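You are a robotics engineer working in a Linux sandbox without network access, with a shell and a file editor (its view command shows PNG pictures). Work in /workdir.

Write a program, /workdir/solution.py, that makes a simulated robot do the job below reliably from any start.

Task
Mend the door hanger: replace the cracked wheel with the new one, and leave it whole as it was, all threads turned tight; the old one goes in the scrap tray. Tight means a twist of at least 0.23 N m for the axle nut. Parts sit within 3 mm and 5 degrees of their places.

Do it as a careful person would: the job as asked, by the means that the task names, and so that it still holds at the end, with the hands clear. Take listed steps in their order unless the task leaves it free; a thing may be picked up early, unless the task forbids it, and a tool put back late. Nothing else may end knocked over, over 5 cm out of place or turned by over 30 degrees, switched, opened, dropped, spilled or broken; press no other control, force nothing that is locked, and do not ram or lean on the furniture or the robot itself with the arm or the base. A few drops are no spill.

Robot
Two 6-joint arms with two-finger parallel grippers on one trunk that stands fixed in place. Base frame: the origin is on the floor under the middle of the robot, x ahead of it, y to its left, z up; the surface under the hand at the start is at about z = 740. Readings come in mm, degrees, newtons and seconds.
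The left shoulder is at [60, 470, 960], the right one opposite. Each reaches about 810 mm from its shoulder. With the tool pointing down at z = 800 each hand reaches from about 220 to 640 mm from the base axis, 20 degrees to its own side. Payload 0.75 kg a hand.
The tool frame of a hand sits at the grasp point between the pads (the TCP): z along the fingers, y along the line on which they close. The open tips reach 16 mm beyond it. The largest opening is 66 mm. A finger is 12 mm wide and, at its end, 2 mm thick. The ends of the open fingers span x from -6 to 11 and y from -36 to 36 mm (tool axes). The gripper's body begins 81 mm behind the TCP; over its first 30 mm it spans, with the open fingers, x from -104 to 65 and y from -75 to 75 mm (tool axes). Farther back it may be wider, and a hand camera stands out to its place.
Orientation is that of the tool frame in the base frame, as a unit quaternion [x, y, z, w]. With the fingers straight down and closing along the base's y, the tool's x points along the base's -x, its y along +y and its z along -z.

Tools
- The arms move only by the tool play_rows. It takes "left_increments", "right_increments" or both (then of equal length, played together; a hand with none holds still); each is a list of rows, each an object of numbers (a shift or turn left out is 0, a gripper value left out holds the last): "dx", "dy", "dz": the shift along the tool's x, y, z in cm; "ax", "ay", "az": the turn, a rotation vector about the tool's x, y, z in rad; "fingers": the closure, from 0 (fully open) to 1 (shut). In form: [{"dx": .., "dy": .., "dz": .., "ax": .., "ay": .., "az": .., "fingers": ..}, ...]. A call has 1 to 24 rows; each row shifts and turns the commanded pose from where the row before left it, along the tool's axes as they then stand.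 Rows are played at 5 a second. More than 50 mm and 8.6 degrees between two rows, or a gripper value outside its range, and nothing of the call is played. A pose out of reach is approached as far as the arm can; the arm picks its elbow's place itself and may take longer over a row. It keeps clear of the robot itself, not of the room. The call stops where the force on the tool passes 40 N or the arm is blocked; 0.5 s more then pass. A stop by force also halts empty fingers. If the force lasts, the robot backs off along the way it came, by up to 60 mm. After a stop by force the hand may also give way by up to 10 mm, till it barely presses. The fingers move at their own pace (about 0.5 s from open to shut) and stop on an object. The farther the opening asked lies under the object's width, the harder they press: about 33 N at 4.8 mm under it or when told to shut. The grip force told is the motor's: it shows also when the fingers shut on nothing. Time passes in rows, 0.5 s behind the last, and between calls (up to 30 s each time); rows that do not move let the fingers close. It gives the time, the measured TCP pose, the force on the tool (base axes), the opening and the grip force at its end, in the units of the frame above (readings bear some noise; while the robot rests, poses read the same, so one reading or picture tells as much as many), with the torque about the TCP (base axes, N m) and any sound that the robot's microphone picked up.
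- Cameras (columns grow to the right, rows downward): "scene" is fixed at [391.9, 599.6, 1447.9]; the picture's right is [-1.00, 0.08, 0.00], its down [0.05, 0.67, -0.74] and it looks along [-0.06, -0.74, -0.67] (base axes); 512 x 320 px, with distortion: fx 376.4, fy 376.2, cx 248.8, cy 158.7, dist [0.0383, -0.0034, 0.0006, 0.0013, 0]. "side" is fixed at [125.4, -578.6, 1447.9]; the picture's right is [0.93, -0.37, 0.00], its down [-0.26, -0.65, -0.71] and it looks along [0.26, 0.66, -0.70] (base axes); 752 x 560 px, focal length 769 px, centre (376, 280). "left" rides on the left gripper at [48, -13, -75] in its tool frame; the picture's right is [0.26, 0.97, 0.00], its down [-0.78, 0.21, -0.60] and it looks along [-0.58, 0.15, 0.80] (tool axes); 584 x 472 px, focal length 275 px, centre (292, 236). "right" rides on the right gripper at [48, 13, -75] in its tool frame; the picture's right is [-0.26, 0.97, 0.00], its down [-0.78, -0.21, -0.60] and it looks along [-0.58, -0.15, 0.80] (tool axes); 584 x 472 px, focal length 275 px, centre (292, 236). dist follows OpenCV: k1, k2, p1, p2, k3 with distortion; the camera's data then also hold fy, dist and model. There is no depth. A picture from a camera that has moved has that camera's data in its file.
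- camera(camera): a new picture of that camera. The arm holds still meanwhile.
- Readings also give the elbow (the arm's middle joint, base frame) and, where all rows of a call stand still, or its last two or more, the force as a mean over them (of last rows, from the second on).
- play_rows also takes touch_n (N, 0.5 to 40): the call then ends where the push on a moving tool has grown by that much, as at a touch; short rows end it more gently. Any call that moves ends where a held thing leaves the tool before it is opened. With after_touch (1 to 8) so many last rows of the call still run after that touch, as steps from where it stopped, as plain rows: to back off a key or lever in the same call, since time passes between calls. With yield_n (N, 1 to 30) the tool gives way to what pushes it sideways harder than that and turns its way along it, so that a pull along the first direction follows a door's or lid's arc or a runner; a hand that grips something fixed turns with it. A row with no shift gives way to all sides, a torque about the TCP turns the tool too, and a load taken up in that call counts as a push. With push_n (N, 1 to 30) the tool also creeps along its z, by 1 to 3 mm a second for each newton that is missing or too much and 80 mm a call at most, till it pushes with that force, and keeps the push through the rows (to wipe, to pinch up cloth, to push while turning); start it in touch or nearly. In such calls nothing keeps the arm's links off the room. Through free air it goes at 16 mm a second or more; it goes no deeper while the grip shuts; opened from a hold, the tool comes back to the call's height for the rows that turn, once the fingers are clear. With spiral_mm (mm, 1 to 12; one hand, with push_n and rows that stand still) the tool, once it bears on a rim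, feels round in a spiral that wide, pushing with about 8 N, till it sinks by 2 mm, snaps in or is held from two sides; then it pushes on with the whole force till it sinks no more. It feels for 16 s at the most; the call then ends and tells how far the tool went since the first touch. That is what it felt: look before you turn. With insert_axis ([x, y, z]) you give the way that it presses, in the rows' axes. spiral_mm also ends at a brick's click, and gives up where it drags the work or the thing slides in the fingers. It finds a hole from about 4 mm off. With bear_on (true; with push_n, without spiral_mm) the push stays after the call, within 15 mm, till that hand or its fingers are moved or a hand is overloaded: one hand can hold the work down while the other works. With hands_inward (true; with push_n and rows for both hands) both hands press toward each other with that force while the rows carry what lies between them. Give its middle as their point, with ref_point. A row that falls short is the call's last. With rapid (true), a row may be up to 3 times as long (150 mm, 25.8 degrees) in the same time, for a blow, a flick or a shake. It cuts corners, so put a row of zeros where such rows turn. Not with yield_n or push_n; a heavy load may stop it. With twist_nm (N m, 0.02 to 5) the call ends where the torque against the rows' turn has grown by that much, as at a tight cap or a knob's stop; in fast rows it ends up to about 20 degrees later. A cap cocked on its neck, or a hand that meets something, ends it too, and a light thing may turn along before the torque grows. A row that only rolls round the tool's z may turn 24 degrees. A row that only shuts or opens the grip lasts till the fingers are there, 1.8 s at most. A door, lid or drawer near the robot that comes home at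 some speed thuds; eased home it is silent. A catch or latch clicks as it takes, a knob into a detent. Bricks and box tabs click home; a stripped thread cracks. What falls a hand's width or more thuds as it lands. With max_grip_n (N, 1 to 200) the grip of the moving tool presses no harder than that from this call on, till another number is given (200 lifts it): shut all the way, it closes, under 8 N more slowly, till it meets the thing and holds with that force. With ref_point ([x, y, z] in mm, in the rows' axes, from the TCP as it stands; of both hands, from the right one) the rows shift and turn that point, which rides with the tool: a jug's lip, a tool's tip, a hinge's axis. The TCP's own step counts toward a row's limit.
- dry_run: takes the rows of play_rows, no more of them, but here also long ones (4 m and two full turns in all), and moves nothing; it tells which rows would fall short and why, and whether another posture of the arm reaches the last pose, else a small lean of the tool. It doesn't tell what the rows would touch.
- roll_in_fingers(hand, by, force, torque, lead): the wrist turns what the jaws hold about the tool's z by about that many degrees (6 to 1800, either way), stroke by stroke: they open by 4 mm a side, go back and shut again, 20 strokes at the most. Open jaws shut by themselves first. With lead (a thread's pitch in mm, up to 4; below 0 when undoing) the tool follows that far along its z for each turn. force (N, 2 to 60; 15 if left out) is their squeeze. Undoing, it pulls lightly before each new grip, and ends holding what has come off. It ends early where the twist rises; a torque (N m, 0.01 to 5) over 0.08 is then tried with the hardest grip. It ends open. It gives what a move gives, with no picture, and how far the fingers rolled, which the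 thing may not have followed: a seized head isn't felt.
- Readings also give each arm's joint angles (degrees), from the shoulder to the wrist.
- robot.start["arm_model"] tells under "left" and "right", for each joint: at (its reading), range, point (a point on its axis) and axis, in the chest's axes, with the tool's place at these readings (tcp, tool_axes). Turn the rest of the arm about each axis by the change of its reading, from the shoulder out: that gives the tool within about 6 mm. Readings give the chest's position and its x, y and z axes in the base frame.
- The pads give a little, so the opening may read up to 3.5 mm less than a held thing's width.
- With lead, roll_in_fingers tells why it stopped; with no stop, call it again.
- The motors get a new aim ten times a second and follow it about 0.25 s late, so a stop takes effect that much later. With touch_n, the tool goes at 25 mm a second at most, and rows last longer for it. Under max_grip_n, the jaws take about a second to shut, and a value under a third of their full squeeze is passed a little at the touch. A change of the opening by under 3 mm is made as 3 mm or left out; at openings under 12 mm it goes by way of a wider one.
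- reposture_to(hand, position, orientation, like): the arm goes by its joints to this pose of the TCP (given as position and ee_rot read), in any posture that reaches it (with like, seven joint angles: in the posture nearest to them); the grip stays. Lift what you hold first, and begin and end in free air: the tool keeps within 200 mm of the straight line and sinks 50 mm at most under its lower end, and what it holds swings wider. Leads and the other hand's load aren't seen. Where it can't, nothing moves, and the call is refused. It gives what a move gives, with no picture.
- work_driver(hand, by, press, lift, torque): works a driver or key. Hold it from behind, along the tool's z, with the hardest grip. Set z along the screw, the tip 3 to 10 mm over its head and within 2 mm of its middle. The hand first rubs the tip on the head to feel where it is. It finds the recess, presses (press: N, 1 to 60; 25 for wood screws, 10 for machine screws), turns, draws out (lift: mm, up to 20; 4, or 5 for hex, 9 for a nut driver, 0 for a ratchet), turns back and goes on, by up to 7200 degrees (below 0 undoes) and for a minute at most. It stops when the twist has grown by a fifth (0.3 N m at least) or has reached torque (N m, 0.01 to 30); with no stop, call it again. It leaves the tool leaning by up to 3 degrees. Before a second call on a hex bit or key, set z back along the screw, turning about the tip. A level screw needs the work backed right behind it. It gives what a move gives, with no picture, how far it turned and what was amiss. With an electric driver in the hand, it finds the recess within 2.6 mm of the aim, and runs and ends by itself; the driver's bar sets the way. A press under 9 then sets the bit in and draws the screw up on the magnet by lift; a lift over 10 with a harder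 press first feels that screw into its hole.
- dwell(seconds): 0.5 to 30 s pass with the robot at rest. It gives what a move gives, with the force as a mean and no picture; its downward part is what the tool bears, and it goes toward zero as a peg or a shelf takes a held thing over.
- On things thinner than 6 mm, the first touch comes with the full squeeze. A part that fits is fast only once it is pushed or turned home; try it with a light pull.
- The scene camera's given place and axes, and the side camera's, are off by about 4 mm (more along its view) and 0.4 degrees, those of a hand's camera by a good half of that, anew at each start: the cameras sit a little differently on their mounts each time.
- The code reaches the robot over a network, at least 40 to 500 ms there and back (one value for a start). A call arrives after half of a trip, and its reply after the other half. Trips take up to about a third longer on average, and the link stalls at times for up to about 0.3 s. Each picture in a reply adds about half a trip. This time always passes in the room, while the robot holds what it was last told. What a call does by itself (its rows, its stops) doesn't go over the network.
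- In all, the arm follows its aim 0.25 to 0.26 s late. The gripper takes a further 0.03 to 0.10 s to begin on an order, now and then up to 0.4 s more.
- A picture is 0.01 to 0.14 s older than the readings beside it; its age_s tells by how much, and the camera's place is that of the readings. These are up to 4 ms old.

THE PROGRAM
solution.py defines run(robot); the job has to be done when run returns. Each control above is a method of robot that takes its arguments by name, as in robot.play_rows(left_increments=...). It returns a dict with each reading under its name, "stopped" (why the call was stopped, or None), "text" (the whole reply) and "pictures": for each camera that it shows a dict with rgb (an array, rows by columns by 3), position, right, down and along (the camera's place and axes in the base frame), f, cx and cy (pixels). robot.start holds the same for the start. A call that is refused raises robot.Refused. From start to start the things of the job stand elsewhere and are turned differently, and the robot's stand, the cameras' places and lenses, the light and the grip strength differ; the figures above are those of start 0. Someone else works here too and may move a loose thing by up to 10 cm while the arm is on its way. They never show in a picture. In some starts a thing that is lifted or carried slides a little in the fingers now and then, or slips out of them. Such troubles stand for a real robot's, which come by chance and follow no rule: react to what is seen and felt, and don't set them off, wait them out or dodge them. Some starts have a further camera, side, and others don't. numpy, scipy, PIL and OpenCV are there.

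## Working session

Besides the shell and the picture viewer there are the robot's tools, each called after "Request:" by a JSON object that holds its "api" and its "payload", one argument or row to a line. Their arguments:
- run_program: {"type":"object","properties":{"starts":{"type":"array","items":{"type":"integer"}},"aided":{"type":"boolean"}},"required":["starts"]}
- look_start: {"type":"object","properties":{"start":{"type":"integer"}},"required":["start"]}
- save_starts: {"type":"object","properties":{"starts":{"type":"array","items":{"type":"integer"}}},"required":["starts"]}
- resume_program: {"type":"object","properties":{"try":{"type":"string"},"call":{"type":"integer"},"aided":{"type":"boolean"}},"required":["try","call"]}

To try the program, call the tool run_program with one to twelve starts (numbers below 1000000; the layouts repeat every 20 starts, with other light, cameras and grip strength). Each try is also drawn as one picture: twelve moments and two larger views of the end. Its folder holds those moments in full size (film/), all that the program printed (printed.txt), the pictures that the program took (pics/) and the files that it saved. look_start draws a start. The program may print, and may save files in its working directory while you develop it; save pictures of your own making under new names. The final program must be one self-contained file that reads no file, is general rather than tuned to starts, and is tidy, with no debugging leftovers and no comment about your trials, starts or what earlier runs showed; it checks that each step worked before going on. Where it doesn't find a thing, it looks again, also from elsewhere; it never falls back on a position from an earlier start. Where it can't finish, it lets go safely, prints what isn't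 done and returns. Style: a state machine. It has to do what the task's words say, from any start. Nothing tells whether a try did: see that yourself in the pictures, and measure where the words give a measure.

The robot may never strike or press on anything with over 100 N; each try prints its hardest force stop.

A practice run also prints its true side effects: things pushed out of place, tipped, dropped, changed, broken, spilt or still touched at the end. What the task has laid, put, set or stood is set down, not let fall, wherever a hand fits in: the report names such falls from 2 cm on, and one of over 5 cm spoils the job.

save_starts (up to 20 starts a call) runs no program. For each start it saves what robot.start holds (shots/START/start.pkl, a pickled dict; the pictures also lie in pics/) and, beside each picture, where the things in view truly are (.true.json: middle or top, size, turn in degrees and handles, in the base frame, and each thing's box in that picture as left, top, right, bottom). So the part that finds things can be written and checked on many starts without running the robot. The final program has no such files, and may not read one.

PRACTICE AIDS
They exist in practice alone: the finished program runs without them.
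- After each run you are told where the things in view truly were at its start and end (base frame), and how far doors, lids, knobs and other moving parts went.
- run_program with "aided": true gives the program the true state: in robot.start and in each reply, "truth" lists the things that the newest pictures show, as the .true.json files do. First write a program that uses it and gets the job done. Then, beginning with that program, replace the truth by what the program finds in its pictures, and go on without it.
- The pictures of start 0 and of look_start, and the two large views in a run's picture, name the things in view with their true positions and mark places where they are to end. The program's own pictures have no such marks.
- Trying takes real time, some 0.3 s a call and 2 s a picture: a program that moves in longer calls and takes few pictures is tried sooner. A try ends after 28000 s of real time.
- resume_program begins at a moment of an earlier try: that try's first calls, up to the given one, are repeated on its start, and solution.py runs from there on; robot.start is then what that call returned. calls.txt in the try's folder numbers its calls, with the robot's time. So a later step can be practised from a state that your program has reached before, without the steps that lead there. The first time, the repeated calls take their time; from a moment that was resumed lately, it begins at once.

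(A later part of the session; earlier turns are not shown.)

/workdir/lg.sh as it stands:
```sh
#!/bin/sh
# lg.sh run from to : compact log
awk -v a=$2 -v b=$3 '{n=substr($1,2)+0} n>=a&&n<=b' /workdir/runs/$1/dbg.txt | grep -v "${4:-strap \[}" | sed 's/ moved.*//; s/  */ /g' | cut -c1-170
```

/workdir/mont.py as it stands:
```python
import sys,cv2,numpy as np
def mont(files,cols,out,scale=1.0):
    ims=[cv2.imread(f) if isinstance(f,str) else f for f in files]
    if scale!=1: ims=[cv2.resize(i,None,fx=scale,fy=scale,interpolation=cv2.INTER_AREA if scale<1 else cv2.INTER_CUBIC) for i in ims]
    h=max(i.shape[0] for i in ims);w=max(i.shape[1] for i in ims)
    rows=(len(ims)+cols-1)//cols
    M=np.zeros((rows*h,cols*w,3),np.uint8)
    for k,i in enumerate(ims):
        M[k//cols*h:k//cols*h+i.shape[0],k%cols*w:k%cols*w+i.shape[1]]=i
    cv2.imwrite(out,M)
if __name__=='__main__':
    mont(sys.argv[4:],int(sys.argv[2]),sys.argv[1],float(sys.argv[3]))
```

```bash
cd /workdir; cat src/a_geo.py src/b_shapes.py
```

```text
from itertools import chain, product, takewhile

import cv2
import numpy as np
from scipy.spatial.transform import Rotation

# ---------------------------------------------------------------- geometry

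UP = np.array([0.0, 0.0, 1.0])


def rot(v):
    return Rotation.from_rotvec(v).as_matrix()


def rotvec(R):
    return Rotation.from_matrix(R).as_rotvec()


def rz(deg):
    return rot([0, 0, np.radians(deg)])


def pose(R=None, p=(0, 0, 0)):
    T = np.eye(4)
    if R is not None:
        T[:3, :3] = R
    T[:3, 3] = p
    return T


def shift(x=0.0, y=0.0, z=0.0):
    return pose(None, (x, y, z))


def inv(T):
    return pose(T[:3, :3].T, -T[:3, :3].T @ T[:3, 3])


def apply(T, P):
    return np.asarray(P, float) @ T[:3, :3].T + T[:3, 3]


def nudge(d):
    """The pose of a small motion: a shift in mm and a rotation vector."""
    return pose(rot(d[3:]), d[:3])


def motion(T):
    return np.r_[T[:3, 3], rotvec(T[:3, :3])]


def adjoint(T):
    """Carries a small motion from the frame T into the frame that T is given in."""
    R = T[:3, :3]
    return np.block([[R, np.cross(T[:3, 3], R.T).T], [np.zeros((3, 3)), R]])


def spread(mm, deg):
    """Covariance of a pose from its standard deviations."""
    return np.diag(np.r_[np.broadcast_to(mm, 3), np.radians(np.broadcast_to(deg, 3))] ** 2)


def unit(v):
    return v / (np.linalg.norm(v, axis=-1, keepdims=True) + 1e-12)


def turn_onto(a, b):
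    """The rotation vector that takes one direction onto another."""
    axis = np.cross(a, b)
    return unit(axis) * np.arctan2(np.linalg.norm(axis), np.dot(a, b))


def turned(T, R, about=None):
    """A pose turned about a point, by default about its own origin."""
    about = T[:3, 3] if about is None else np.asarray(about, float)
    return pose(R, about - R @ about) @ T


def tilt_of(T):
    return np.degrees(np.arccos(min(1.0, abs(T[2, 2]))))


def yaw_of(T):
    return np.degrees(np.arctan2(-T[0, 1], T[1, 1]))


def wrap(deg, period=360.0):
    return (deg + period / 2) % period - period / 2


# ---------------------------------------------------------------- shapes

# Each material's rough colour in the light and in the shade, and how far its brightness and hue may stray.
PAINTS = {
    'table': ((130, 142, 122), (95, 104, 89), 0.15, 0.08),
    'wood': ((165, 132, 86), (70, 56, 32), 0.15, 0.13),
    'dark': ((60, 61, 57), (31, 29, 25), 0.12, 0.13),
    'steel': ((155, 161, 154), (50, 48, 42), 0.25, 0.13),
    'brass': ((165, 130, 55), (90, 68, 28), 0.25, 0.17),
    'yellow': ((145, 126, 62), (84, 70, 27), 0.15, 0.13),
    'white': ((218, 228, 213), (105, 105, 93), 0.1, 0.08),
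    'red': ((160, 75, 66), (75, 25, 20), 0.2, 0.45),
}
PAINT_INDEX = {name: 2 * i for i, name in enumerate(PAINTS)}
TONE_AXES = np.array([[0.25, 2.0, 0.0], [0.3, -2.0, 1.2], [0.1, 0.0, -1.2]], np.float32)


def tone(rgb):
    """Log brightness and two log colour ratios."""
    return np.log(np.asarray(rgb, np.float32) + 14) @ TONE_AXES


TONES = tone([colour for paint in PAINTS.values() for colour in paint[:2]])


def likeness(tones, paint):
    """From 0 to 1, how much each tone looks like a paint."""
    leeway, stray = list(PAINTS.values())[paint // 2][2:]
    light, shade = TONES[paint], TONES[paint + 1]
    miss = tones - shade - np.clip((tones[..., :1] - shade[0]) / (light[0] - shade[0]), 0, 1) * (light - shade)
    return np.exp(-0.5 * ((np.maximum(np.abs(miss[..., 0]) - leeway, 0) / 0.1) ** 2
                          + (miss[..., 1] ** 2 + miss[..., 2] ** 2) / stray ** 2))


def circle(at, radius, step):
    """Points round a circle and the directions along it."""
    a = np.linspace(0, 2 * np.pi, max(10, int(2 * np.pi * radius / step)), endpoint=False)
    return at + radius * np.c_[np.cos(a), np.sin(a)], np.c_[-np.sin(a), np.cos(a)]


def chord(origin, flat, radius):
    """Where level rays enter and leave a circle about zero."""
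    a, b = (flat ** 2).sum(1) + 1e-12, flat @ origin
    disc = b * b - a * (origin @ origin - radius ** 2)
    root = np.sqrt(np.maximum(disc, 0))
    return np.where(disc > 0, (-b - root) / a, np.inf), (-b + root) / a


def raised(flat, z):
    return np.c_[flat, np.full(len(flat), z)]


def box(x0, x1, y0, y1):
    return [(x0, y0), (x1, y0), (x1, y1), (x0, y1)]


class Solid:
    """An upright cylinder (radius) or convex prism (corners, anticlockwise), with bores and painted rings."""

    def __init__(self, paint, z0, z1, radius=None, corners=None, at=(0, 0), rims='tbs', bores=(), rings=()):
        self.paint, self.z0, self.z1, self.radius, self.rims = PAINT_INDEX[paint], z0, z1, radius, rims
        self.at, self.bores, self.rings = np.array(at, float), np.reshape(bores, (-1, 3)), rings
        if radius is None:
            self.corners = np.array(corners, float) + self.at
            along = unit(np.roll(self.corners, -1, 0) - self.corners)
            self.normals = np.c_[along[:, 1], -along[:, 0]]
            self.offsets = (self.normals * self.corners).sum(1)

    def hit(self, eye, rays):
        """Distance along each ray (inf for a miss) and the paint that it meets."""
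        dz = np.where(np.abs(rays[:, 2]) < 1e-9, 1e-9, rays[:, 2])
        za, zb = (self.z0 - eye[2]) / dz, (self.z1 - eye[2]) / dz
        near, far, flat = np.minimum(za, zb), np.maximum(za, zb), rays[:, :2]
        if self.radius is None:
            rate = flat @ self.normals.T
            rate = np.where(np.abs(rate) < 1e-9, 1e-9, rate)
            t = (self.offsets - self.normals @ eye[:2]) / rate
            enter, leave = np.where(rate < 0, t, -np.inf).max(1), np.where(rate > 0, t, np.inf).min(1)
        else:
            enter, leave = chord(eye[:2] - self.at, flat, self.radius)
        t, on_face = np.maximum(enter, near), enter <= near
        paint, spot = np.full(len(rays), self.paint), eye[:2] + near[:, None] * flat
        for radius, name in self.rings:
            paint[on_face & (np.hypot(*(spot - self.at).T) < radius)] = PAINT_INDEX[name]
        for bore in self.bores:
            inside = on_face & (np.hypot(*(spot - bore[:2]).T) < bore[2])
            t, on_face = np.where(inside, chord(eye[:2] - bore[:2], flat, bore[2])[1], t), on_face & ~inside
        return np.where((t <= np.minimum(leave, far)) & (t > 0), t, np.inf), paint + ~on_face

    def rim(self, step):
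        if self.radius is not None:
            return circle(self.at, self.radius, step)
        ends = np.roll(self.corners, -1, 0)
        counts = np.maximum(2, np.linalg.norm(ends - self.corners, axis=1) // step).astype(int)
        points = [a + np.outer((np.arange(n) + 0.8) / (n + 0.6), b - a) for a, b, n in zip(self.corners, ends, counts)]
        return np.vstack(points), np.repeat(unit(ends - self.corners), counts, 0)

    def creases(self, step):
        """Points of the level edges, the directions along them, and the normals of the faces that meet there."""
        lines = ([self.rim(step)] + [circle(bore[:2], bore[2], step) for bore in self.bores]
                 + [circle(self.at, radius, step) for radius, _ in self.rings])
        found = [np.zeros((0, 4, 3))]
        for mark, z, sense in (('t', self.z1, 1), ('b', self.z0, -1)):
            for index, (points, ways) in enumerate(lines if mark in self.rims else []):
                face = raised(0 * points, sense)
                side = face if index else raised(ways[:, ::-1] * [1, -1], 0)
                found.append(np.stack([raised(points, z), raised(ways, 0), face, side], 1))
        return np.vstack(found)

    def edges(self, eye, step):
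        """Points and directions along all edges, with the upright ones as the eye sees them."""
        found = [self.creases(step)[:, :2]]
        if 's' in self.rims:
            if self.radius is None:
                posts = self.corners
            else:
                o = eye[:2] - self.at
                a = np.arctan2(o[1], o[0]) + np.arccos(min(1.0, self.radius / (np.hypot(*o) + 1e-9))) * np.r_[1, -1]
                posts = self.at + self.radius * np.c_[np.cos(a), np.sin(a)]
            for z in np.arange(self.z0 + step, self.z1 - step / 2, 1.5 * step):
                found.append(np.stack([raised(posts, z), raised(0 * posts, 1)], 1))
        return np.vstack(found)


class Shape:
    """Solids that belong together, with a thin sample of their faces and edges."""

    def __init__(self, solids, step):
        self.solids, self.step = solids, step
        self.creases = np.vstack([s.creases(step) for s in solids])
        self.hull = np.vstack([raised(s.rim(min(step, 4))[0], z) for s in solids for z in (s.z0, s.z1)])
        self.low, self.high = self.hull.min(0), self.hull.max(0)
        self.middle = (self.low + self.high) / 2
        self.radius = np.linalg.norm(self.hull - self.middle, axis=1).max() + 1
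        half = (self.high - self.middle)[:2] // step + 0.5
        grid = np.stack(np.meshgrid(*[np.arange(-n, n + 1) * step for n in half]), -1).reshape(-1, 2) + self.middle[:2]
        patches = []
        for sense in (1, -1):
            eye = sense * 1e5 * UP
            rays = unit(raised(grid, 0) - eye)
            t, paint = self.hit(eye, rays)
            met = np.isfinite(t)
            patches.append(np.c_[eye + t[met, None] * rays[met], raised(0 * grid[met], sense),
                                 np.ones(met.sum()), paint[met]])
        for s in solids:
            if 's' in s.rims:
                points, ways = s.rim(step)
                area = np.linalg.norm(points - np.roll(points, 1, 0), axis=1).mean() * (s.z1 - s.z0) / step ** 2
                patches.append(np.c_[raised(points, (s.z0 + s.z1) / 2), raised(ways[:, ::-1] * [1, -1], 0),
                                     np.tile([area, s.paint], (len(points), 1))])
        skin = np.vstack(patches)
        self.skin, self.normals, self.areas = skin[:, :3], skin[:, 3:6], skin[:, 6] / len(patches[0])
        self.paints = skin[:, 7].astype(int) // 2 * 2
        self.feet = np.vstack([self.hull[::1 + len(self.hull) // 60], self.skin[::1 + len(self.skin) // 30]])

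    def hit(self, eye, rays):
        depth, paint = np.full(len(rays), np.inf), np.zeros(len(rays), int)
        near = np.flatnonzero(np.linalg.norm(np.cross(unit(rays), self.middle - eye), axis=1) < self.radius)
        for solid in self.solids if len(near) else []:
            t, p = solid.hit(eye, rays[near])
            paint[near], depth[near] = np.where(t < depth[near], p, paint[near]), np.minimum(t, depth[near])
        return depth, paint


# The world's frame lies on the bench under the axle, with y along the strap. A loose part's frame lies in its middle.
AXLE, POST = (0.0, 0.0), (0.0, -64.0)
SHOULDER, STUD_TOP, PITCH, TRAY_FLOOR = 74.0, 91.0, 1.5, 4.0


def block_solids():
    return ([Solid('wood', 0, 29.0, corners=box(-39.65, 39.65, -94.7, 199.6))]
            + [Solid('steel', 29, 46, 3.9, at=(0, y), rims='t') for y in (75, 165)]
            + [Solid('steel', 29, 30.1, 3.95, at=(x, y), rims='t') for x in (-30, 30) for y in (-80, 185)])


def strap_solids():
    """The strap with its two studs and the collar under the wheel."""
    return ([Solid('dark', 29.0, 34.4, corners=box(-19.9, 19.9, -85, 190)),
             Solid('brass', 35, 42.8, 12.9, rims='t'),
             Solid('steel', 35, SHOULDER - 0.5, 7.45, at=AXLE, rims='ts'),
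             Solid('steel', 35, SHOULDER - 0.5, 8.45, at=POST, rims='ts')]
            + [Solid('steel', 73, STUD_TOP - 1.2, 4.6, at=at, rims='ts') for at in (AXLE, POST)])


def wheel_solids(paint, z=0.0):
    hub = dict(bores=[(0, 0, 7.9)], rings=((17.4, 'steel'), (15.2, 'dark'), (11.2, 'steel')))
    return [Solid(paint, z + 6, z + 10.2, 27.9, rims='ts', bores=hub['bores']),
            Solid(paint, z - 10.2, z - 6, 27.9, rims='bs', bores=hub['bores']),
            Solid(paint, z - 11, z + 11, 22.5, **hub)]


def collar_solids(z=0.0):
    return [Solid('brass', z - 3.8, z + 3.8, 12.9, bores=[(0, 0, 8.0)])]


def plate_solids(y=0.0, z=0.0):
    return [Solid('dark', z - 3.6, z + 3.8, corners=box(-17.7, 17.7, -49.7, 49.7), at=(0, y),
                  bores=[(0, y - 32, 5.9), (0, y + 32, 5.9)])]


def nut_solids(y=0.0, z=0.0):
    corners = [9.85 * np.array([np.cos(a), np.sin(a)]) for a in np.radians(np.arange(0, 360, 60))]
    return [Solid('steel', z - 4, z + 4, corners=corners, at=(0, y), bores=[(0, y, 5.3)])]


def tray_solids():
    outer = np.array([(54, -42), (54, 42), (47, 49), (-47, 49), (-54, 42), (-54, -42), (-47, -49), (47, -49)])
    walls = [Solid('red', 12, 27, corners=[a, b, 0.93 * b, 0.93 * a], rims='t')
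             for a, b in zip(outer, np.roll(outer, -1, 0))]
    return [Solid('red', 0, TRAY_FLOOR, corners=0.97 * outer, rims='b')] + walls


BLOCK, STRAP, TRAY = Shape(block_solids(), 14), Shape(strap_solids(), 12), Shape(tray_solids(), 14)
OLD_WHEEL, NEW_WHEEL = Shape(wheel_solids('yellow'), 7), Shape(wheel_solids('white'), 7)
COLLAR, PLATE, NUT = Shape(collar_solids(), 4), Shape(plate_solids(), 8.5), Shape(nut_solids(), 3)
HANGER = Shape(block_solids() + strap_solids() + wheel_solids('yellow', 54) + collar_solids(69)
               + plate_solids(-32, 78) + nut_solids(0, 86) + nut_solids(-64, 86), 12)
```

```bash
cd /workdir; cat src/c_vis.py; cat lib.py pics.py
```

```text
# ---------------------------------------------------------------- seeing

OFF_BENCH = 500.0  # the floor's height where nothing can lie


def sample(image, px):
    """Bilinear lookup at pixel positions of any shape (..., 2)."""
    flat = px.reshape(-1, 2)
    rows = np.zeros((len(flat) // 1024 * 1024 + 1024, 2), np.float32)
    rows[:len(flat)] = flat
    out = cv2.remap(image, rows.reshape(-1, 1024, 2), None, cv2.INTER_LINEAR, borderMode=cv2.BORDER_REPLICATE)
    return out.reshape((-1,) + image.shape[2:])[:len(flat)].reshape(px.shape[:-1] + image.shape[2:])


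def blur(image, sigma):
    return cv2.GaussianBlur(image.astype(np.float32), (0, 0), sigma)


def grow(image, radius):
    return cv2.dilate(image.astype(np.float32), cv2.getStructuringElement(cv2.MORPH_ELLIPSE, (2 * radius + 1,) * 2))


class Shot:
    """One picture of a hand camera at a known pose. A scene is a list of (shape, its pose in the world)."""

    def __init__(self, picture, camera, gains=1.0):
        self.camera, self.f = camera, picture['f']
        self.centre = np.float32([picture['cx'], picture['cy']]) - 0.5
        self.smooth = blur(np.asarray(picture['rgb']) * gains, 0.7)
        self.tones = tone(self.smooth)
        self.clear = np.zeros(self.smooth.shape[:2], np.float32)
        self.clear[3:-3, 3:-3] = 1

    @property
    def view(self):
        return inv(self.camera)

    def project(self, P):
        return self.centre + self.f * P[..., :2] / np.maximum(P[..., 2:], 1.0)

    def rays(self, px):
        """The rays through pixels, in the world's axes, as long as one step of depth."""
        return raised((px - self.centre) / self.f, 1) @ self.camera[:3, :3].T

    def hide(self, P, margin):
        """Leaves the convex hull of these camera points out of all matching."""
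        hull = cv2.convexHull(np.clip(self.project(P), -4000, 4000).round().astype(np.int32))
        cv2.fillConvexPoly(self.clear, hull, 0)
        cv2.polylines(self.clear, [hull], True, 0, 2 * margin)

    def cast(self, scene, px):
        """The depth and paint that the scene has at these pixels; the bare bench is endlessly deep."""
        rays = self.rays(px)
        depth, paint = np.full(len(px), np.inf), np.zeros(len(px), int)
        for shape, T in scene:
            t, p = shape.hit(apply(inv(T), self.camera[:3, 3]), rays @ T[:3, :3])
            paint, depth = np.where(t < depth, p, paint), np.minimum(t, depth)
        return depth, paint

    def render(self, scene):
        rows, columns = self.clear.shape
        px = np.stack(np.meshgrid(np.arange(0.5, columns, 2), np.arange(0.5, rows, 2)), -1)
        return [cv2.resize(np.minimum(x, 1e4).astype(np.float32).reshape(px.shape[:2]), (columns, rows),
                           interpolation=cv2.INTER_NEAREST) for x in self.cast(scene, px.reshape(-1, 2))]

    def outline(self, shape, T, scene):
        """The edges that should show: points, their normals in the picture, the change of tone across them."""
        eye, T_seen = apply(inv(T), self.camera[:3, 3]), self.view @ T
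        step = np.clip(shape.step / 3, 2, 4) * max(np.linalg.norm(eye - shape.high * UP), 60) / self.f
        points, ways = np.vstack([s.edges(eye, step) for s in shape.solids]).transpose(1, 0, 2)
        seen = apply(T_seen, points)
        keep = (seen[:, 2] > 20) & (sample(self.clear, self.project(seen)) > 0.99)
        points, ways, seen = points[keep], ways[keep], seen[keep]
        px = self.project(seen)
        normal = unit(self.project(apply(T_seen, points + 0.05 * ways)) - px)[:, ::-1] * [1, -1]
        probes = px + np.array([-2.0, -0.1, 0.1, 2.0])[:, None, None] * normal
        depth, paint = (x.reshape(4, -1) for x in self.cast([(shape, T)] + scene, probes.reshape(-1, 2)))
        change, wide = TONES[paint[2]] - TONES[paint[1]], TONES[paint[3]] - TONES[paint[0]]
        size = np.linalg.norm(change, axis=1)
        keep = ((depth[1:3].max(0) > seen[:, 2] - 1.0) & (size > 0.2)
                & (np.linalg.norm(wide - change, axis=1) < 0.6 * size))
        # Steel may look lighter or darker than anything, and so may one face of a part beside another.
        kinds = paint[1:3] // 2 * 2
        change[(kinds == PAINT_INDEX['steel']).any(0) | (kinds[0] == kinds[1])] = 0
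        return points[keep], normal[keep], change[keep]

    def edge_offsets(self, px, normal, change, reach):
        """How far along its normal each edge really lies, and whether it was found. No change stands for any."""
        steps = np.arange(-reach - 1.5, reach + 1.6, 0.5)
        tones = sample(self.tones, px[:, None] + steps[None, :, None] * normal[:, None])
        rise, size = tones[:, 6:] - tones[:, :-6], (change ** 2).sum(1, keepdims=True)
        rise = np.where(size > 0, np.einsum('nsc,nc->ns', rise, change / (size + 1e-9)),
                        np.linalg.norm(rise * [1, 0.6, 0.6], axis=2) / 0.4)
        peak = np.ones_like(rise, bool)
        peak[:, 1:] &= rise[:, 1:] >= rise[:, :-1]
        peak[:, :-1] &= rise[:, :-1] >= rise[:, 1:]
        merit = np.where(peak, np.minimum(rise, 0.8) * np.exp(-0.7 * (steps[3:-3] / reach) ** 2), -1)
        best = merit.argmax(1)
        rough, found = steps[3:-3][best], rise[np.arange(len(px)), best] > 0.18
        steps = np.arange(-2.5, 2.6, 0.25)
        colours = sample(self.smooth, px[:, None] + (rough[:, None] + steps)[..., None] * normal[:, None])
        level = np.einsum('nsc,nc->ns', colours, unit(colours[:, -3] - colours[:, 2]))
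        rise = level[:, 6:] - level[:, :-6]
        weight = np.maximum(rise - 0.75 * rise.max(1, keepdims=True), 0) + 1e-9
        return rough + weight @ steps[3:-3] / weight.sum(1), found

    def jacobian(self, T, points, normal):
        """Movement of edge points along their normals for a small motion of the shape at T in the camera."""
        seen = apply(T, points)
        pull = np.c_[normal, -(normal * seen[:, :2]).sum(1) / seen[:, 2]] * (self.f / seen[:, 2:]) @ T[:3, :3]
        return np.c_[pull, np.cross(points, pull)]


class Fit:
    """A shape's pose, the information that the pictures gave on it, and the share of its edges that matched."""

    def __init__(self, T, info, share):
        self.T, self.info, self.share, self.merit = T, info, share, 0.0


def align(edges_at, guess, cov, reaches=(6, 3, 2), begin=None):
    """Draws edges onto the pictures. The guess and its covariance (in its own frame) weigh in."""
    T, prior = guess if begin is None else begin, np.linalg.inv(cov)
    for reach in reaches:
        matches = []
        for shot, points, normal, change in edges_at(T):
            if len(points) >= 8:
                px = shot.project(apply(shot.view @ T, points))
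                matches.append((shot, points, normal, px, *shot.edge_offsets(px, normal, change, reach)))
        if not matches:
            return Fit(guess, np.zeros((6, 6)), 0.0)
        for scale in np.geomspace(0.8 * reach, max(0.5, 0.18 * reach), 5):
            info, pull, good = np.zeros((6, 6)), -prior @ motion(inv(guess) @ T), []
            for shot, points, normal, px, offset, found in matches:
                miss = offset + ((px - shot.project(apply(shot.view @ T, points))) * normal).sum(1)
                weight = found / (1 + (miss / scale) ** 2) ** 2 / (0.25 + 0.01 * len(points))
                J = shot.jacobian(shot.view @ T, points, normal)
                info, pull = info + J.T @ (J * weight[:, None]), pull + J.T @ (weight * miss)
                good.append(found & (np.abs(miss) < 1.2))
            T = T @ nudge(np.linalg.solve(info + prior, pull))
    return Fit(T, info, np.concatenate(good).mean())


def fit(shots, shape, scene, guess, cov, **options):
    return align(lambda T: [(shot, *shot.outline(shape, T, scene)) for shot in shots], guess, cov, **options)


def poses_of(R, p):
    T = np.tile(np.eye(4), (len(p), 1, 1))
    T[:, :3, :3], T[:, :3, 3] = R, p
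    return T


def turn_all(poses, P):
    """Directions turned by each of many poses."""
    return P.astype(np.float32) @ poses[:, :3, :3].astype(np.float32).transpose(0, 2, 1)


def apply_all(poses, P):
    return turn_all(poses, P) + poses[:, None, :3, 3].astype(np.float32)


def climb(merits, poses, steps, keep=10, rounds=14, brood=50):
    """From the best of many poses, random steps that grow finer. The steps are a covariance in a pose's frame."""
    random = np.random.default_rng(0)
    scores = np.concatenate([merits(poses[i:i + 2000], False) for i in range(0, len(poses), 2000)])
    best = []
    for _ in range(keep):
        best.append(poses[scores.argmax()])
        alike = np.abs(poses[:, :3, 2] @ best[-1][:3, 2]) > 0.9
        near = np.linalg.norm(poses[:, :3, 3] - best[-1][:3, 3], axis=1) < 2.5 * np.sqrt(steps[0, 0])
        scores[near] -= np.where(alike[near], 0.15, 0.04)
        scores[(poses == best[-1]).all((1, 2))] = -np.inf
    best = np.array(best)
    for width in np.geomspace(1, 0.07, rounds):
        draws = width * random.standard_normal((keep * brood, 6)) @ np.linalg.cholesky(steps).T
        draws *= random.random(draws.shape) < 0.6
        draws[::brood] = 0
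        poses = np.repeat(best, brood, 0) @ poses_of(rot(draws[:, 3:]), draws[:, :3])
        scores = merits(poses, width < 0.4).reshape(keep, brood)
        best = poses[np.arange(keep) * brood + scores.argmax(1)]
    return best[np.argsort(-scores.max(1))]


class Clues:
    """The colours of a shape and the edges in one picture that the known scene doesn't explain."""

    def __init__(self, shot, shape, scene):
        self.shot, self.shape = shot, shape
        self.depth, paint = shot.render(scene)
        known = np.max([grow(paint // 2 * 2 == p, 2) * likeness(shot.tones, p)
                        for p in np.unique(paint.astype(int) // 2 * 2)], 0)
        paints, self.layers = np.unique(shape.paints, return_inverse=True)
        likes = [likeness(shot.tones, p) for p in paints]
        gains = [(like * (1 - known) - (1 - like) * (0.4 + 0.6 * known) - 0.05) * shot.clear for like in likes]
        across, down = (cv2.Sobel(shot.tones * np.float32([1, 0.6, 0.6]), -1, *way) / 8 for way in ((1, 0), (0, 1)))
        grain = np.stack([(across ** 2 - down ** 2).sum(2), 2 * (across * down).sum(2)], -1)
        grain /= np.linalg.norm(grain, axis=2, keepdims=True) + 0.035 ** 2
        expected = grow(paint, 2) != -grow(-paint, 2)
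        grain = np.dstack([grain * (1 - 0.5 * expected)[..., None], np.ones_like(paint)]) * shot.clear[..., None]
        self.main_gain = np.maximum(gains[np.bincount(self.layers, shape.areas).argmax()], 0)
        self.maps = {sharp: (np.vstack([blur(gain, sigma) for gain in gains]), blur(grain, sigma))
                     for sharp, sigma in ((False, 2.5), (True, 0.8))}

    def merits(self, poses, sharp):
        """How well each pose of the shape explains the picture."""
        shot, shape, (gains, grain) = self.shot, self.shape, self.maps[sharp]
        seen, (rows, columns) = shot.view @ poses, shot.clear.shape
        eyes = -np.einsum('kij,ki->kj', seen[:, :3, :3], seen[:, :3, 3])

        def facing(points, normals):
            return (eyes @ normals.T - (points * normals).sum(1)) / np.linalg.norm(eyes, axis=1, keepdims=True)

        def pixels(P):
            px = np.clip(shot.project(P), 0, np.float32([columns - 1, rows - 1]))
            return px, P[..., 2] < sample(self.depth, px) + 4

        px, shows = pixels(apply_all(seen, shape.skin))
        px[..., 1] += rows * self.layers
        faces = (sample(gains, px) * shows * np.maximum(facing(shape.skin, shape.normals), 0)) @ shape.areas
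        points, ways, first, second = shape.creases[::1 + len(shape.creases) // 120].transpose(1, 0, 2)
        P, W = apply_all(seen, points), turn_all(seen, ways)
        px, shows = pixels(P)
        u, v = (W[..., i] * P[..., 2] - P[..., i] * W[..., 2] for i in (0, 1))
        met = sample(grain, px)
        along = (met[..., 0] * (v * v - u * u) - met[..., 1] * 2 * u * v) / (u * u + v * v + 1e-6) - 0.15 * met[..., 2]
        # An edge counts the less, the more its faces are foreshortened.
        weight = np.clip(1.4 * np.maximum(facing(points, first), 0.5 * facing(points, second)), 0, 1)
        return 0.5 * faces + 2 * (along * shows * weight).mean(1)

    def lures(self, count, floor, near, radius, random):
        """Rays drawn toward patches of the shape's colour and size."""
        shot, shape = self.shot, self.shape
        eye, (rows, columns) = shot.camera[:3, 3], shot.clear.shape
        rays = shot.rays(np.stack(np.meshgrid(np.arange(columns), np.arange(rows)), -1).reshape(-1, 2))
        depth = np.minimum(self.depth.ravel(), eye[2] / np.maximum(-rays[:, 2], 0.05))
        ground, size = eye + depth[:, None] * rays, min((shape.high - shape.low)[:2]) * shot.f / (1.2 * eye[2])
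        lure = (np.maximum(blur(self.main_gain, size / 4) - 0.8 * blur(self.main_gain, size), 0).ravel() * depth) ** 1.5
        lure *= (np.hypot(*(ground - near)[:, :2].T) < radius) & (floor(ground)[..., 0] < OFF_BENCH)
        lure = (lure + 1e-9) * (unit(rays)[:, 2] < -0.4)
        return rays[random.choice(len(lure), count, p=lure / lure.sum())]


def unrest(shape, poses, floor):
    """How far each pose is from resting: sunk into the floor, or with nothing under one of its sides."""
    P = apply_all(poses, shape.feet)
    gaps = P[..., 2:] - floor(P)
    out = P[..., :2] - apply_all(poses, shape.middle[None])[..., :2]
    way = unit(poses[:, None, :2, 2] + 1e-6)
    along, across = (out * way).sum(2), out[..., 0] * way[..., 1] - out[..., 1] * way[..., 0]
    loose = np.max([np.where(side > -1, gaps[..., 1], np.inf).min(1) for side in (along, -along, across, -across)], 0)
    return np.clip(0.03 * (np.maximum(loose, -gaps[..., 0].min(1)) - 0.08 * shape.radius - 1), 0, 0.6)


class Finder:
    """Finds a shape in pictures of a scene that is otherwise known."""

    def __init__(self, shots, shape, scene):
        self.shots, self.shape, self.scene = shots, shape, scene
        self.clues = [Clues(shot, shape, scene) for shot in shots]

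    def merits(self, poses, sharp):
        return sum(clues.merits(poses, sharp) for clues in self.clues) / min(len(self.clues), 2)

    def track(self, guess, cov):
        """A fit from a guess that may be as poor as its covariance tells."""
        draws = np.random.default_rng(0).standard_normal((1000, 6)) @ np.linalg.cholesky(cov).T
        back, prior = inv(guess), np.linalg.inv(cov)

        def merits(poses, sharp):
            off = back @ poses
            off = np.c_[off[:, :3, 3], rotvec(off[:, :3, :3])]
            return self.merits(poses, sharp) - 0.008 * ((off @ prior) * off).sum(1)

        best = climb(merits, guess @ poses_of(rot(draws[:, 3:]), draws[:, :3]), cov / 4, keep=3, rounds=10)[0]
        fits = [fit(self.shots, self.shape, self.scene, guess, cov, reaches=(5, 3, 2), begin=T) for T in (best, guess)]
        for found in fits:
            found.merit = merits(found.T[None], True)[0]
        return max(fits, key=lambda found: found.share + found.merit)

    def spot(self, floor, near, radius, level):
        """The best fit within a radius of a place, lying level or in any way.

        The floor gives, under any points, the height that is certain and the height that there may be.
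        """
        shape, random, share = self.shape, np.random.default_rng(0), 20000 // len(self.shots)
        rays = np.vstack([clues.lures(share, floor, near, radius, random) for clues in self.clues])
        eyes, count = np.repeat([shot.camera[:3, 3] for shot in self.shots], share, 0), len(rays)
        angles = random.uniform(0, [360, 1, 360], (count, 3))
        angles[:, 1] = 0 if level else np.interp(angles[:, 1], (0.3, 0.7, 0.9), (0, 35, 90))
        poses = poses_of(Rotation.from_euler('ZXZ', angles, degrees=True).as_matrix(), np.zeros((count, 3)))
        marks = shape.middle + (random.choice(shape.skin, count) - shape.middle) * random.random((count, 1))
        marks, feet = np.einsum('kij,kj->ki', poses[:, :3, :3], marks), turn_all(poses, shape.feet)
        # Each guess slides along its ray, from some height, until it stands on the floor.
        rise = random.uniform(0, 110, count)
        for _ in range(3):
            poses[:, :3, 3] = eyes + ((rise + marks[:, 2] - eyes[:, 2]) / rays[:, 2])[:, None] * rays - marks
            rise = np.minimum((floor(feet + poses[:, None, :3, 3])[..., 0] - feet[..., 2]).max(1), 110)

        def merits(poses, sharp):
            return self.merits(poses, sharp) * (1 + poses[:, 2, 3] / 300) - unrest(shape, poses, floor)

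        step, tried, fits = 0.08 * shape.radius + 1.5, [], []
        for T in climb(merits, poses, spread(step, (1.5, 1.5, 5) if level else 8), keep=16, rounds=18):
            if len(tried) < 4 and all(np.linalg.norm((T - other)[:3, 2:] * [shape.radius, 1]) > step for other in tried):
                tried.append(T)
                fits.append(self.track(T, spread(step, (2, 2, 4) if level else 6)))
                fits[-1].merit -= unrest(shape, fits[-1].T[None], floor)[0]
        return max(fits, key=lambda found: found.share + found.merit)


# One finger in the tool's frame, y counted from half the opening: three edges that its camera sees, and two hulls.
FINGER_EDGES = (((8.4, 0.0, 16.0), (-1.26, 0.0, 15.9), 6, -1),
                ((-1.26, 0.0, 15.9), (-21.58, 5.65, -40.0), 24, -1),
                ((8.4, 2.13, 16.1), (16.19, 18.46, -22.0), 20, 1))
FINGER_HULLS = (np.array([(8.4, 0, 16), (-1.3, 0, 16), (8.4, 2.1, 16), (16.2, 18.5, -22), (16.2, 3.8, -22),
                          (-33, 8.5, -70), (-33, 40, -70), (10, 40, -70), (10, 8.5, -70)]),
                np.array([(x, y, z) for x, z in ((12, -16), (21, -29), (22, -45), (18, -65), (0, -65))
                          for y in (4, 36)]))


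def hide_fingers(shot, mount, width):
    for side in (1, -1):
        for hull in FINGER_HULLS:
            shot.hide(apply(inv(mount), (hull + [0, width / 2, 0]) * [1, side, 1]), 3)


def fit_mount(picture, width, nominal):
    """The camera's true place on the hand, from how it sees the open fingers."""
    shot, edges = Shot(picture, nominal), []
    change = TONES[PAINT_INDEX['table']] - TONES[PAINT_INDEX['dark'] + 1]
    for side in (1, -1):
        for a, b, count, sense in FINGER_EDGES:
            a, b = ((np.array(end) + [0, width / 2, 0]) * [1, side, 1] for end in (a, b))
            points = a + np.outer(np.linspace(0.6 / count + 0.04, 0.8, count), b - a)
            px = shot.project(apply(shot.view, points))
            normal = unit(px[-1] - px[0])[::-1] * [1, -1] * sense * side
            edges.append((points, np.tile(normal, (count, 1)), np.tile(change, (count, 1))))
    edges = [np.vstack(x) for x in zip(*edges)]
    cov = adjoint(nominal) @ spread((3.5, 3.5, 6.5), 0.5) @ adjoint(nominal).T
    found = align(lambda T: [(shot, *edges)], np.eye(4), cov, (26, 16, 8, 4, 2))
    return inv(found.T) @ nominal, found.share
import glob,pickle,json,os,sys
for f in sorted(glob.glob('/workdir/src/[a-f]_*.py')): exec(open(f).read())
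from PIL import Image
np.set_printoptions(precision=2,suppress=True,linewidth=220)
def dbg(*a): pass
class R: pass
def load(run,cal=None,s0=None,hand='right'):
    L=pickle.load(open(f'/workdir/runs/{run}/log.pkl','rb'))
    r=R();r.start=pickle.load(open(f'/workdir/runs/{s0 or run}/log.pkl','rb'))[0][2]
    st=dict(r.start);a=Arm(r,hand,st)
    a.errors,a.mount,a.cov=pickle.load(open(f'/workdir/runs/{cal or run}/cal.pkl','rb'))[:3]
    files=sorted(f for f in glob.glob(f'/workdir/runs/{run}/pics/*.png') if not os.path.basename(f).startswith('000'))
    out={};i=0
    for n,k,rep in L[1:]:
        if n=='camera':
            f=files[i];i+=1;j=json.load(open(f[:-4]+'.json'))
            pic=dict(rgb=np.array(Image.open(f).convert('RGB')),f=274.7,cx=292,cy=236)
            out[int(os.path.basename(f)[:3])]=(pic,a.at,a.width)
        else: st.update(rep)
    return a,out
def ring_pts(r,z,at=(0,0),n=72):
    t=np.linspace(0,2*np.pi,n,endpoint=False);return np.c_[at[0]+r*np.cos(t),at[1]+r*np.sin(t),np.full(n,z)]
def zoom(sh,pts,c,half,S=6,gain=1):
    x0,y0=int(c[0]-half),int(c[1]-half)
    im=cv2.warpAffine(sh.rgb,np.array([[S,0,-S*x0],[0,S,-S*y0]],float),(2*half*S,2*half*S),flags=cv2.INTER_CUBIC)
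    im=np.clip(255*(np.maximum(im,0)/255.)**(1/gain),0,255).astype(np.uint8)
    for P in pts:
        for p in (sh.project(P)-[x0,y0])*S: cv2.circle(im,(int(round(p[0])),int(round(p[1]))),1,(0,255,255),-1)
    return im
def show(sh,items,half=None,S=4,gain=1.3,scene=[]):
    pts=[apply(sh.view@T,sh.outline(s,T,scene)[0]) for s,T in items]
    s,T=items[0];h=sh.project(apply(sh.view@T,s.hull));c=(h.min(0)+h.max(0))/2
    sh.rgb=np.clip(sh.smooth,0,255)
    return zoom(sh,pts,c,half or 60,S,gain)
SH={'cracked wheel':OLD_WHEEL,'new wheel':NEW_WHEEL,'brass collar':COLLAR,'cheek plate':PLATE,'axle nut':NUT,'scrap tray':TRAY,'block':BLOCK,'strap':STRAP,'hanger':HANGER}
def picfile(run,n): return sorted(f for f in glob.glob(f'/workdir/runs/{run}/pics/*.png') if not os.path.basename(f).startswith('000'))[n-1]
def looks(run): return pickle.load(open(f'/workdir/runs/{run}/looks.pkl','rb'))
def shot_of(run,l):
    hand,mount,width,gains=l['meta']
    sh=Shot(dict(rgb=np.array(Image.open(picfile(run,l['n'])).convert('RGB')),f=274.7,cx=292,cy=236),l['cam'],gains);hide_fingers(sh,mount,width)
    return sh
def finder_of(run,l): return Finder([shot_of(run,x) for x in l['shots']],SH[l['shape']],[(SH[n],T) for n,T in l['scene']])
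def redo(run,l):
    F=finder_of(run,l)
    if l['kind']=='track': return F,F.track(*l['args'])
    fl=l['args'][0]
    fl=np.zeros((520,520,2),np.float32) if fl is None else np.dstack(np.hsplit(cv2.imdecode(fl,-1).astype(np.float32)/10,2))
    return F,F.spot(lambda P:under(fl,P),*l['args'][1:])
from lib import *
run=sys.argv[1];os.system('python3 mont.py v/m.png %s %s '%(sys.argv[2],sys.argv[3])+' '.join(picfile(run,int(n)) for n in sys.argv[4:]))
```

```bash
cd /workdir; ./lg.sh 023_start1 0 230 'strap \[\|go \[\|roll \|learn' | cut -c1-150 | head -150
```

```text
[0] == survey None None right t=0
[3] spot hanger pic [3] share 0.96 merit 0.38 [472.13 -45.43 3.13] tilt 1.08 yaw -0.82
[4] fly right [-167.28 -333.08 310. ] yaw 0.82 lean 0.0 slack 218.12 at [-168.3 -334.13 311.02]
[6] fly left [-44.76 81.17 269.23] yaw 178.57 lean 18.0 slack 45.09 at [-43.83 82.26 267.23]
[7] spot hanger pic [4] share 1.0 merit 0.48 [-0.96 0.53 0.77] tilt 0.88 yaw -1.28
[8] fly left [-30.77 64.67 202.66] yaw -98.59 lean 18.0 slack 53.52 at [-30.3 64.14 200.85]
[9] track hanger pic [5] share 0.96 merit 0.24 [ 0.65 -0.54 0.48] tilt 0.57 yaw 0.0
[11] fly left [-22.25 55.7 164.62] yaw 101.25 lean 18.0 slack 49.28 at [-22.33 54.43 166.1 ]
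[12] track hanger pic [6] share 0.99 merit 0.49 [-1.14 0.33 0.23] tilt 0.32 yaw -0.04
[13] fly left [-18.33 50.91 145.6 ] yaw -1.43 lean 18.0 slack 48.91 at [-17.44 50.63 148.11]
[14] track hanger pic [7] share 0.99 merit 0.49 [ 0.19 0.28 -0.59] tilt 0.48 yaw -0.07
[16] fly left [-166.95 421.04 308.48] yaw 0.07 lean 0.0 slack 218.04 at [-167.25 421.05 310.6 ]
[18] fly right [-32.56 -62.13 275.19] yaw -179.37 lean 12.0 slack 61.8 at [-32.35 -61.75 274.06]
[19] spot hanger pic [8] share 1.0 merit 0.65 [-0.58 4.05 1.85] tilt 0.73 yaw 0.1
[21] fly right [-11.32 -40.85 209.18] yaw -100.15 lean 6.0 slack 42.73 at [-10.88 -39.86 210.03]
[22] track hanger pic [9] share 0.99 merit 0.38 [-0.74 0.13 1.12] tilt 0.49 yaw -0.07
[24] fly right [ -8.38 -37.87 169.4 ] yaw 99.86 lean 6.0 slack 52.26 at [ -7.89 -38.83 172.25]
[25] track hanger pic [10] share 0.99 merit 0.59 [0.76 0.46 1. ] tilt 0.14 yaw 0.01
[26] fly right [ -7.18 -36.08 149.51] yaw 0.16 lean 6.0 slack 51.54 at [ -5.15 -34.58 151.92]
[27] track hanger pic [11] share 0.97 merit 0.41 [-0.07 -0.47 0.09] tilt 0.29 yaw 0.03
[27] == search the new wheel None right t=46
[27] spot new wheel pic [4, 5, 6, 7, 8, 9, 10, 11] share 0.5 merit 0.13 [-116.22 -13.84 17.25] tilt 62.82 yaw -165.27 ERR [ 43.77 203.14 6.22] 0
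[28] fly right [ -9.83 -9.54 169.29] yaw -39.96 lean 6.0 slack 32.12 at [ -8.92 -8.2 170.92]
[29] spot new wheel pic [10, 11, 12] share 0.39 merit 0.28 [118.36 140.85 24.44] tilt 17.75 yaw 149.49 ERR [278.33 357.87 13.45] 0
[30] fly right [ -9.45 -9.92 169.29] yaw 79.85 lean 6.0 slack 32.05 at [ -9.92 -9.22 167.42]
[31] spot new wheel pic [11, 12, 13] share 0.26 merit 0.34 [118.43 138.05 26.45] tilt 81.28 yaw -150.5 ERR [278.43 355.08 15.43] 0
[33] fly right [ -9.32 -10.05 169.29] yaw -120.07 lean 6.0 slack 32.01 at [-10.99 -10.46 165.92]
[34] spot new wheel pic [12, 13, 14] share 0.91 merit 0.37 [-159.9 -217.92 10.42] tilt 0.67 yaw -96.25 ERR [ 0.1 -0.96 -0.58] 0
[35] fly right [-159.9 -217.92 101.16] yaw -120.0 lean 0.0 slack 272.6 at [-159.96 -218.07 103.89]
[36] track new wheel pic [15] share 0.74 merit 0.71 [-160.16 -217.29 9.94] tilt 0.11 yaw -96.25 ERR [-0.16 -0.33 -1.06] 0
[36] == search the scrap tray None right t=79
[36] spot scrap tray pic [6, 7, 8, 9, 10, 11, 12, 13, 14, 15] share 0.06 merit -0.1 [ 109.36 -336.77 28.73] tilt 13.71 yaw -35.94
[37] fly right [ -9.41 -9.8 169.29] yaw -39.98 lean 6.0 slack 31.65 at [ -7.3 -10.9 169.45]
[38] spot scrap tray pic [14, 15, 16] share 0.12 merit -0.02 [153.49 40.87 29.3 ] tilt 4.17 yaw -116.64 ERR [ 298.31 -192.66 28.76] 0
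[39] fly right [-18.7 -19.52 167.16] yaw 79.42 lean 12.0 slack 65.7 at [-19.21 -19.32 167.16]
[40] spot scrap tray pic [15, 16, 17] share 0.17 merit 0.01 [-110.46 -423.04 6.75] tilt 1.43 yaw 34.15
[42] fly right [-18.73 -19.49 167.16] yaw -120.29 lean 12.0 slack 65.45 at [-19.67 -18.27 166.76]
[43] spot scrap tray pic [16, 17, 18] share 0.12 merit -0.05 [-212.08 -410.75 7.36] tilt 11.12 yaw -100.73 ERR [ -69.59 -645.88 6.6 ] 0
[44] fly right [ 86.85 -40.98 190.74] yaw 2.47 lean 24.0 slack 38.33 at [ 87.1 -40.69 190.61]
[45] spot scrap tray pic [17, 18, 19] share 0.2 merit -0.03 [ -56.65 -497.21 12.33] tilt 10.23 yaw 87.67
[46] fly right [ 41.47 39.86 182.89] yaw 140.65 lean 30.0 slack 41.53 at [ 42.53 38.43 188.66]
[47] spot scrap tray pic [18, 19, 20] share 0.83 merit 0.26 [-147.13 236.72 -2.88] tilt 1.47 yaw 62.63
[49] fly right [-168.49 -330.81 307.8 ] yaw 0.01 lean 0.0 slack 218.12 at [-168.27 -331.44 307.34]
[50] fly left [-147.13 236.72 127.55] yaw -0.0 lean 0.0 slack 210.01 at [-146.05 239.18 125.21]
[51] track scrap tray pic [21] share 0.55 merit 0.46 [-143.33 234.47 -0.58] tilt 0.12 yaw 63.17 ERR [ 0.7 1.47 -1.08] 0
[51] == unscrew the axle nut bench left t=125
[52] fly left [-167.32 421.23 308.63] yaw 0.08 lean 0.0 slack 218.04 at [-170.84 420.07 312.51]
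[54] fly right [ 0.41 0.17 144.3 ] yaw 0.1 lean 0.0 slack 2.75 at [ 1.91 -1.77 144.75]
[55] track axle nut pic [22] share 1.0 merit 0.62 [ 0.07 -0.2 86.2 ] tilt 0.38 yaw -0.01 ERR [ 0.07 -0.2 0.2 ] 0
[56] settled 0 [-1.27 -0.69 -3.89 -0.58 0.62 0.56]
[59] settled 1 [ 0. 0.06 -0.18 -0.02 0.05 0.13]
[60] grip 0 16.2 28.9
[63] settled 1 [-0.85 -0.15 -1.02 -0.32 0.09 0.43]
[64] grip 0 16.2 28.9
[71] settled 5 [-0.34 -0.64 -1.16 -0.06 -0.01 0.1 ]
[72] grip 0 16.2 28.8
[77] settled 3 [ 0.89 -0.11 0.36 -0.06 -0.29 0.12]
[78] grip 0 16.2 29.2
[82] settled 2 [-0.11 -0.08 -0.31 -0.15 0.08 0.23]
[83] grip 0 16.2 29.3
[86] settled 1 [-0.61 0.5 0.07 -0.15 0.07 0.4 ]
[87] grip 0 16.2 29.1
[91] settled 2 [-0.26 -0.12 -1.06 -0.39 -0.11 0.14]
[92] grip 0 16.2 29.1
[97] settled 3 [ 0.31 -0.58 -0.31 -0.17 0.23 -0.07]
[98] grip 0 16.2 29.3
[101] == carry the axle nut bench right t=226
[104] fly right [ 2.53 -135.63 37. ] yaw -119.92 lean 1.22 slack 107.1 at [ 1.46 -134.48 41.4 ]
[105] track axle nut pic [23] share 0.77 merit 0.43 [ 1.08 -135.26 26.92] tilt 0.41 yaw 120.35 ERR [-0.92 -0.26 -2.08] 1
[105] == set_down the axle nut bench right t=235
[108] grip 27.3 27.0 0.2
[108] == confirm the axle nut bench right t=239
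[110] fly right [ -0.05 -139.94 62.33] yaw -120.38 lean 0.69 slack 107.86 at [ 0.7 -140.26 62.11]
[111] track axle nut pic [24] share 0.73 merit 1.03 [ -0.01 -139.98 3.85] tilt 0.37 yaw 119.83 ERR [-0.01 0.02 -0.15] 0
[111] == unscrew the post's nut bench right t=241
[112] fly right [ -0.13 -64.21 144.3 ] yaw -120.06 lean 0.0 slack 47.73 at [ -0.32 -64.06 144.77]
[113] track axle nut pic [25] share 1.0 merit 0.85 [ 0.32 -64.23 86.33] tilt 0.56 yaw 0.23 ERR [ 0.32 -0.23 0.33] 0
[114] settled 0 [ 0.24 0.57 0.39 0.08 -0.25 -0.13]
[116] settled 0 [-0.47 -0.47 0.17 0.2 -0.09 -0.18]
[117] grip 0 16.2 28.7
[122] settled 3 [ 0.38 0.08 0.11 -0.42 -0.34 0.02]
[123] grip 0 16.2 29.0
[126] settled 1 [ 0.2 -0.53 -0.97 -0.3 -0.21 -0.03]
[127] grip 0 16.2 28.8
[130] settled 1 [ 0.69 0.48 0.5 0.01 -0.1 0.22]
[131] grip 0 16.2 29.0
[135] settled 2 [ 0.85 0.45 1.14 -0.08 0.01 0.11]
[136] grip 0 16.2 29.1
[139] settled 1 [-0.15 0.54 -0.92 -0.14 0.34 0.27]
[140] grip 0 16.2 28.7
[144] settled 2 [-0.29 -0.17 -0.68 -0.11 0.18 0.09]
[145] grip 0 16.2 28.5
[147] settled 0 [-0.36 -0.03 -0.82 0.03 0.04 -1.26]
[148] grip 0 16.2 29.1
[151] == carry the post's nut bench right t=316
[152] fly right [ -71.16 -124.11 37.97] yaw -179.21 lean 1.5 slack 159.66 at [ -72.51 -125.63 41.55]
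[153] track axle nut pic [26] share 0.75 merit 0.42 [ -72.18 -125.45 27.29] tilt 1.49 yaw 0.11 ERR [ 0.82 -0.45 0.29] 1
[153] == set_down the post's nut bench right t=319
[156] grip 27.3 27.0 0.1
[156] == confirm the post's nut bench right t=323
[158] fly right [ -73.43 -123.09 63.52] yaw -179.05 lean 0.85 slack 154.34 at [ -73.57 -124.2 64.22]
[159] track axle nut pic [27] share 0.93 merit 1.0 [ -73.14 -123.26 3.9 ] tilt 0.48 yaw 0.35 ERR [-0.14 -0.26 -0.1 ] 0
[159] == pick the cheek plate bench right t=325
[159] grasp bench 0.44 ('right', array([ 0.26, -35.17, 91.7 ]), -90, 0) 0.3s
[161] fly right [ 0.26 -35.17 136.7 ] yaw -89.95 lean 0.0 slack 29.68 at [ 0.41 -35.98 138.43]
[162] track cheek plate pic [28] share 0.94 merit 0.62 [ 0.99 -31.34 78.56] tilt 0.54 yaw 0.27 ERR [-0.01 0.66 0.66] 0
[162] grasp bench 0.3 ('right', array([ 1.09, -34.73, 92.24]), -90, 1) 0.4s
[165] settled 0 [-0.37 -0.25 -0.3 0.15 -0.18 -0.1 ]
[166] grip 0 35.9 29.3
[167] == carry the cheek plate bench right t=338
[168] fly right [ -47.94 -227.1 37.38] yaw -89.93 lean 0.24 slack 194.35 at [ -51.13 -228.11 40.57]
[169] track cheek plate pic [29] share 0.93 merit 1.0 [ -51.21 -225.08 26.69] tilt 0.5 yaw -0.09 ERR [-0.21 -0.08 -0.21] 1
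[169] == set_down the cheek plate bench right t=342
[172] grip 46.5 46.7 0.1
[172] == confirm the cheek plate bench right t=346
[174] fly right [ -46.82 -226.83 62.65] yaw -89.99 lean 0.51 slack 191.57 at [ -47.21 -227.14 63.54]
[175] track cheek plate pic [30] share 0.91 merit 1.04 [ -47.05 -223.78 4.08] tilt 0.86 yaw -0.08 ERR [-0.05 0.22 0.18] 0
[175] == pick the collar bench right t=349
[175] grasp bench 0.71 ('right', array([-1.1 , -4.43, 82.11]), -120, 8) 0.3s
[176] fly right [ -1.1 -4.43 127.11] yaw -119.67 lean 8.0 slack 37.93 at [ -0.6 -5.07 127.37]
[177] track brass collar pic [31] share 0.97 merit 0.56 [ 1.06 0.05 68.83] tilt 0.41 yaw 0.48 ERR [ 0.06 0.05 -0.17] 0
[177] grasp bench 0.72 ('right', array([-1.41, -4.4 , 81.97]), -120, 8) 0.3s
[180] settled 0 [-0.6 0.36 0.32 -0.15 -0.06 -0.21]
[181] grip 0 24.3 28.9
[182] == carry the collar bench right t=358
[183] fly right [ 17.23 -198.89 36.18] yaw -119.72 lean 7.94 slack 147.56 at [ 14.98 -197.86 40.83]
[184] track brass collar pic [32] share 0.93 merit 0.72 [ 17.6 -192.8 27.5] tilt 1.38 yaw 0.18 ERR [-0.4 0.2 -1.5] 0
[184] == set_down the collar bench right t=362
[187] grip 35.8 36.2 0.1
[187] == confirm the collar bench right t=366
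[189] fly right [ 18.62 -197.66 61.01] yaw -119.68 lean 6.7 slack 139.54 at [ 18.82 -198.41 60.96]
[190] track brass collar pic [33] share 0.93 merit 0.93 [ 21.54 -192.8 3.7 ] tilt 0.46 yaw -12.46 ERR [-0.46 0.2 -0.3 ] 0
[190] == pick the cracked wheel tray right t=368
[190] grasp tray 4.49 ('left', array([-1.98, 5.18, 58.5 ]), 120, 25) 0.4s
[190] grasp bench 0.72 ('right', array([-1.13, -3.39, 59.98]), -120, 8) 0.4s
[191] fly right [-167.51 -330.99 308.78] yaw 0.06 lean 0.0 slack 218.12 at [-169.4 -330.93 311.51]
[193] fly left [ -1.98 5.18 103.5 ] yaw 120.48 lean 25.0 slack 34.27 at [ -0.07 6.74 100.68]
[194] track cracked wheel pic [34] share 0.99 merit 0.56 [ 1.71 -0.63 53.86] tilt 0.08 yaw 0.37 ERR [ 0.74 -0.63 -0.14] 0
[194] grasp tray 3.61 ('left', array([-1.19, 4.32, 58.36]), 120, 25) 0.4s
[198] settled 1 [-0.09 0.1 -0.27 0.02 0.08 0.2 ]
[199] grip 0 55.4 29.3
[200] == carry the cracked wheel tray left t=383
[203] fly left [-148.72 235.93 39.26] yaw 164.79 lean 25.08 slack 293.87 at [-147.81 233.66 46.48]
[204] track cracked wheel pic [35] share 0.98 merit 0.6 [-142.02 232.23 41.97] tilt 0.77 yaw 46.89 ERR [ 2.01 -0.74 0.97] 1
[204] track scrap tray pic [35] share 0.6 merit 0.15 [-142.67 233.29 0.39] tilt 0.35 yaw 63.57 ERR [ 1.41 0.31 -0.11] 0
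[204] == set_down the cracked wheel tray left t=395
[207] grip 66.0 65.9 0.0
[207] == confirm the cracked wheel tray left t=398
[209] fly left [-147.61 232.94 90.36] yaw 164.56 lean 26.25 slack 291.33 at [-145.08 233.54 94.82]
[210] track cracked wheel pic [36] share 0.93 merit 0.56 [-148.89 242.25 15. ] tilt 0.19 yaw 46.36 ERR [ 0.13 -0.72 -0. ] 0
```

```bash
cd /workdir; ls runs/023_start1 runs/023_start1/film; tail -5 runs/023_start1/calls.txt
```

```text
runs/023_start1:
calls.txt
dbg.txt
film
film.png
log.pkl
looks.pkl
map.png
pics
printed.txt
solution.py

runs/023_start1/film:
00_0s.png
01_42s.png
02_77s.png
03_137s.png
04_200s.png
05_284s.png
06_361s.png
07_497s.png
08_683s.png
09_888s.png
10_985s.png
11_1118s.png
433 1104.5 s camera
434 1110.1 s play_rows
435 1110.3 s camera
436 1116.7 s play_rows
437 1118.0 s play_rows
```

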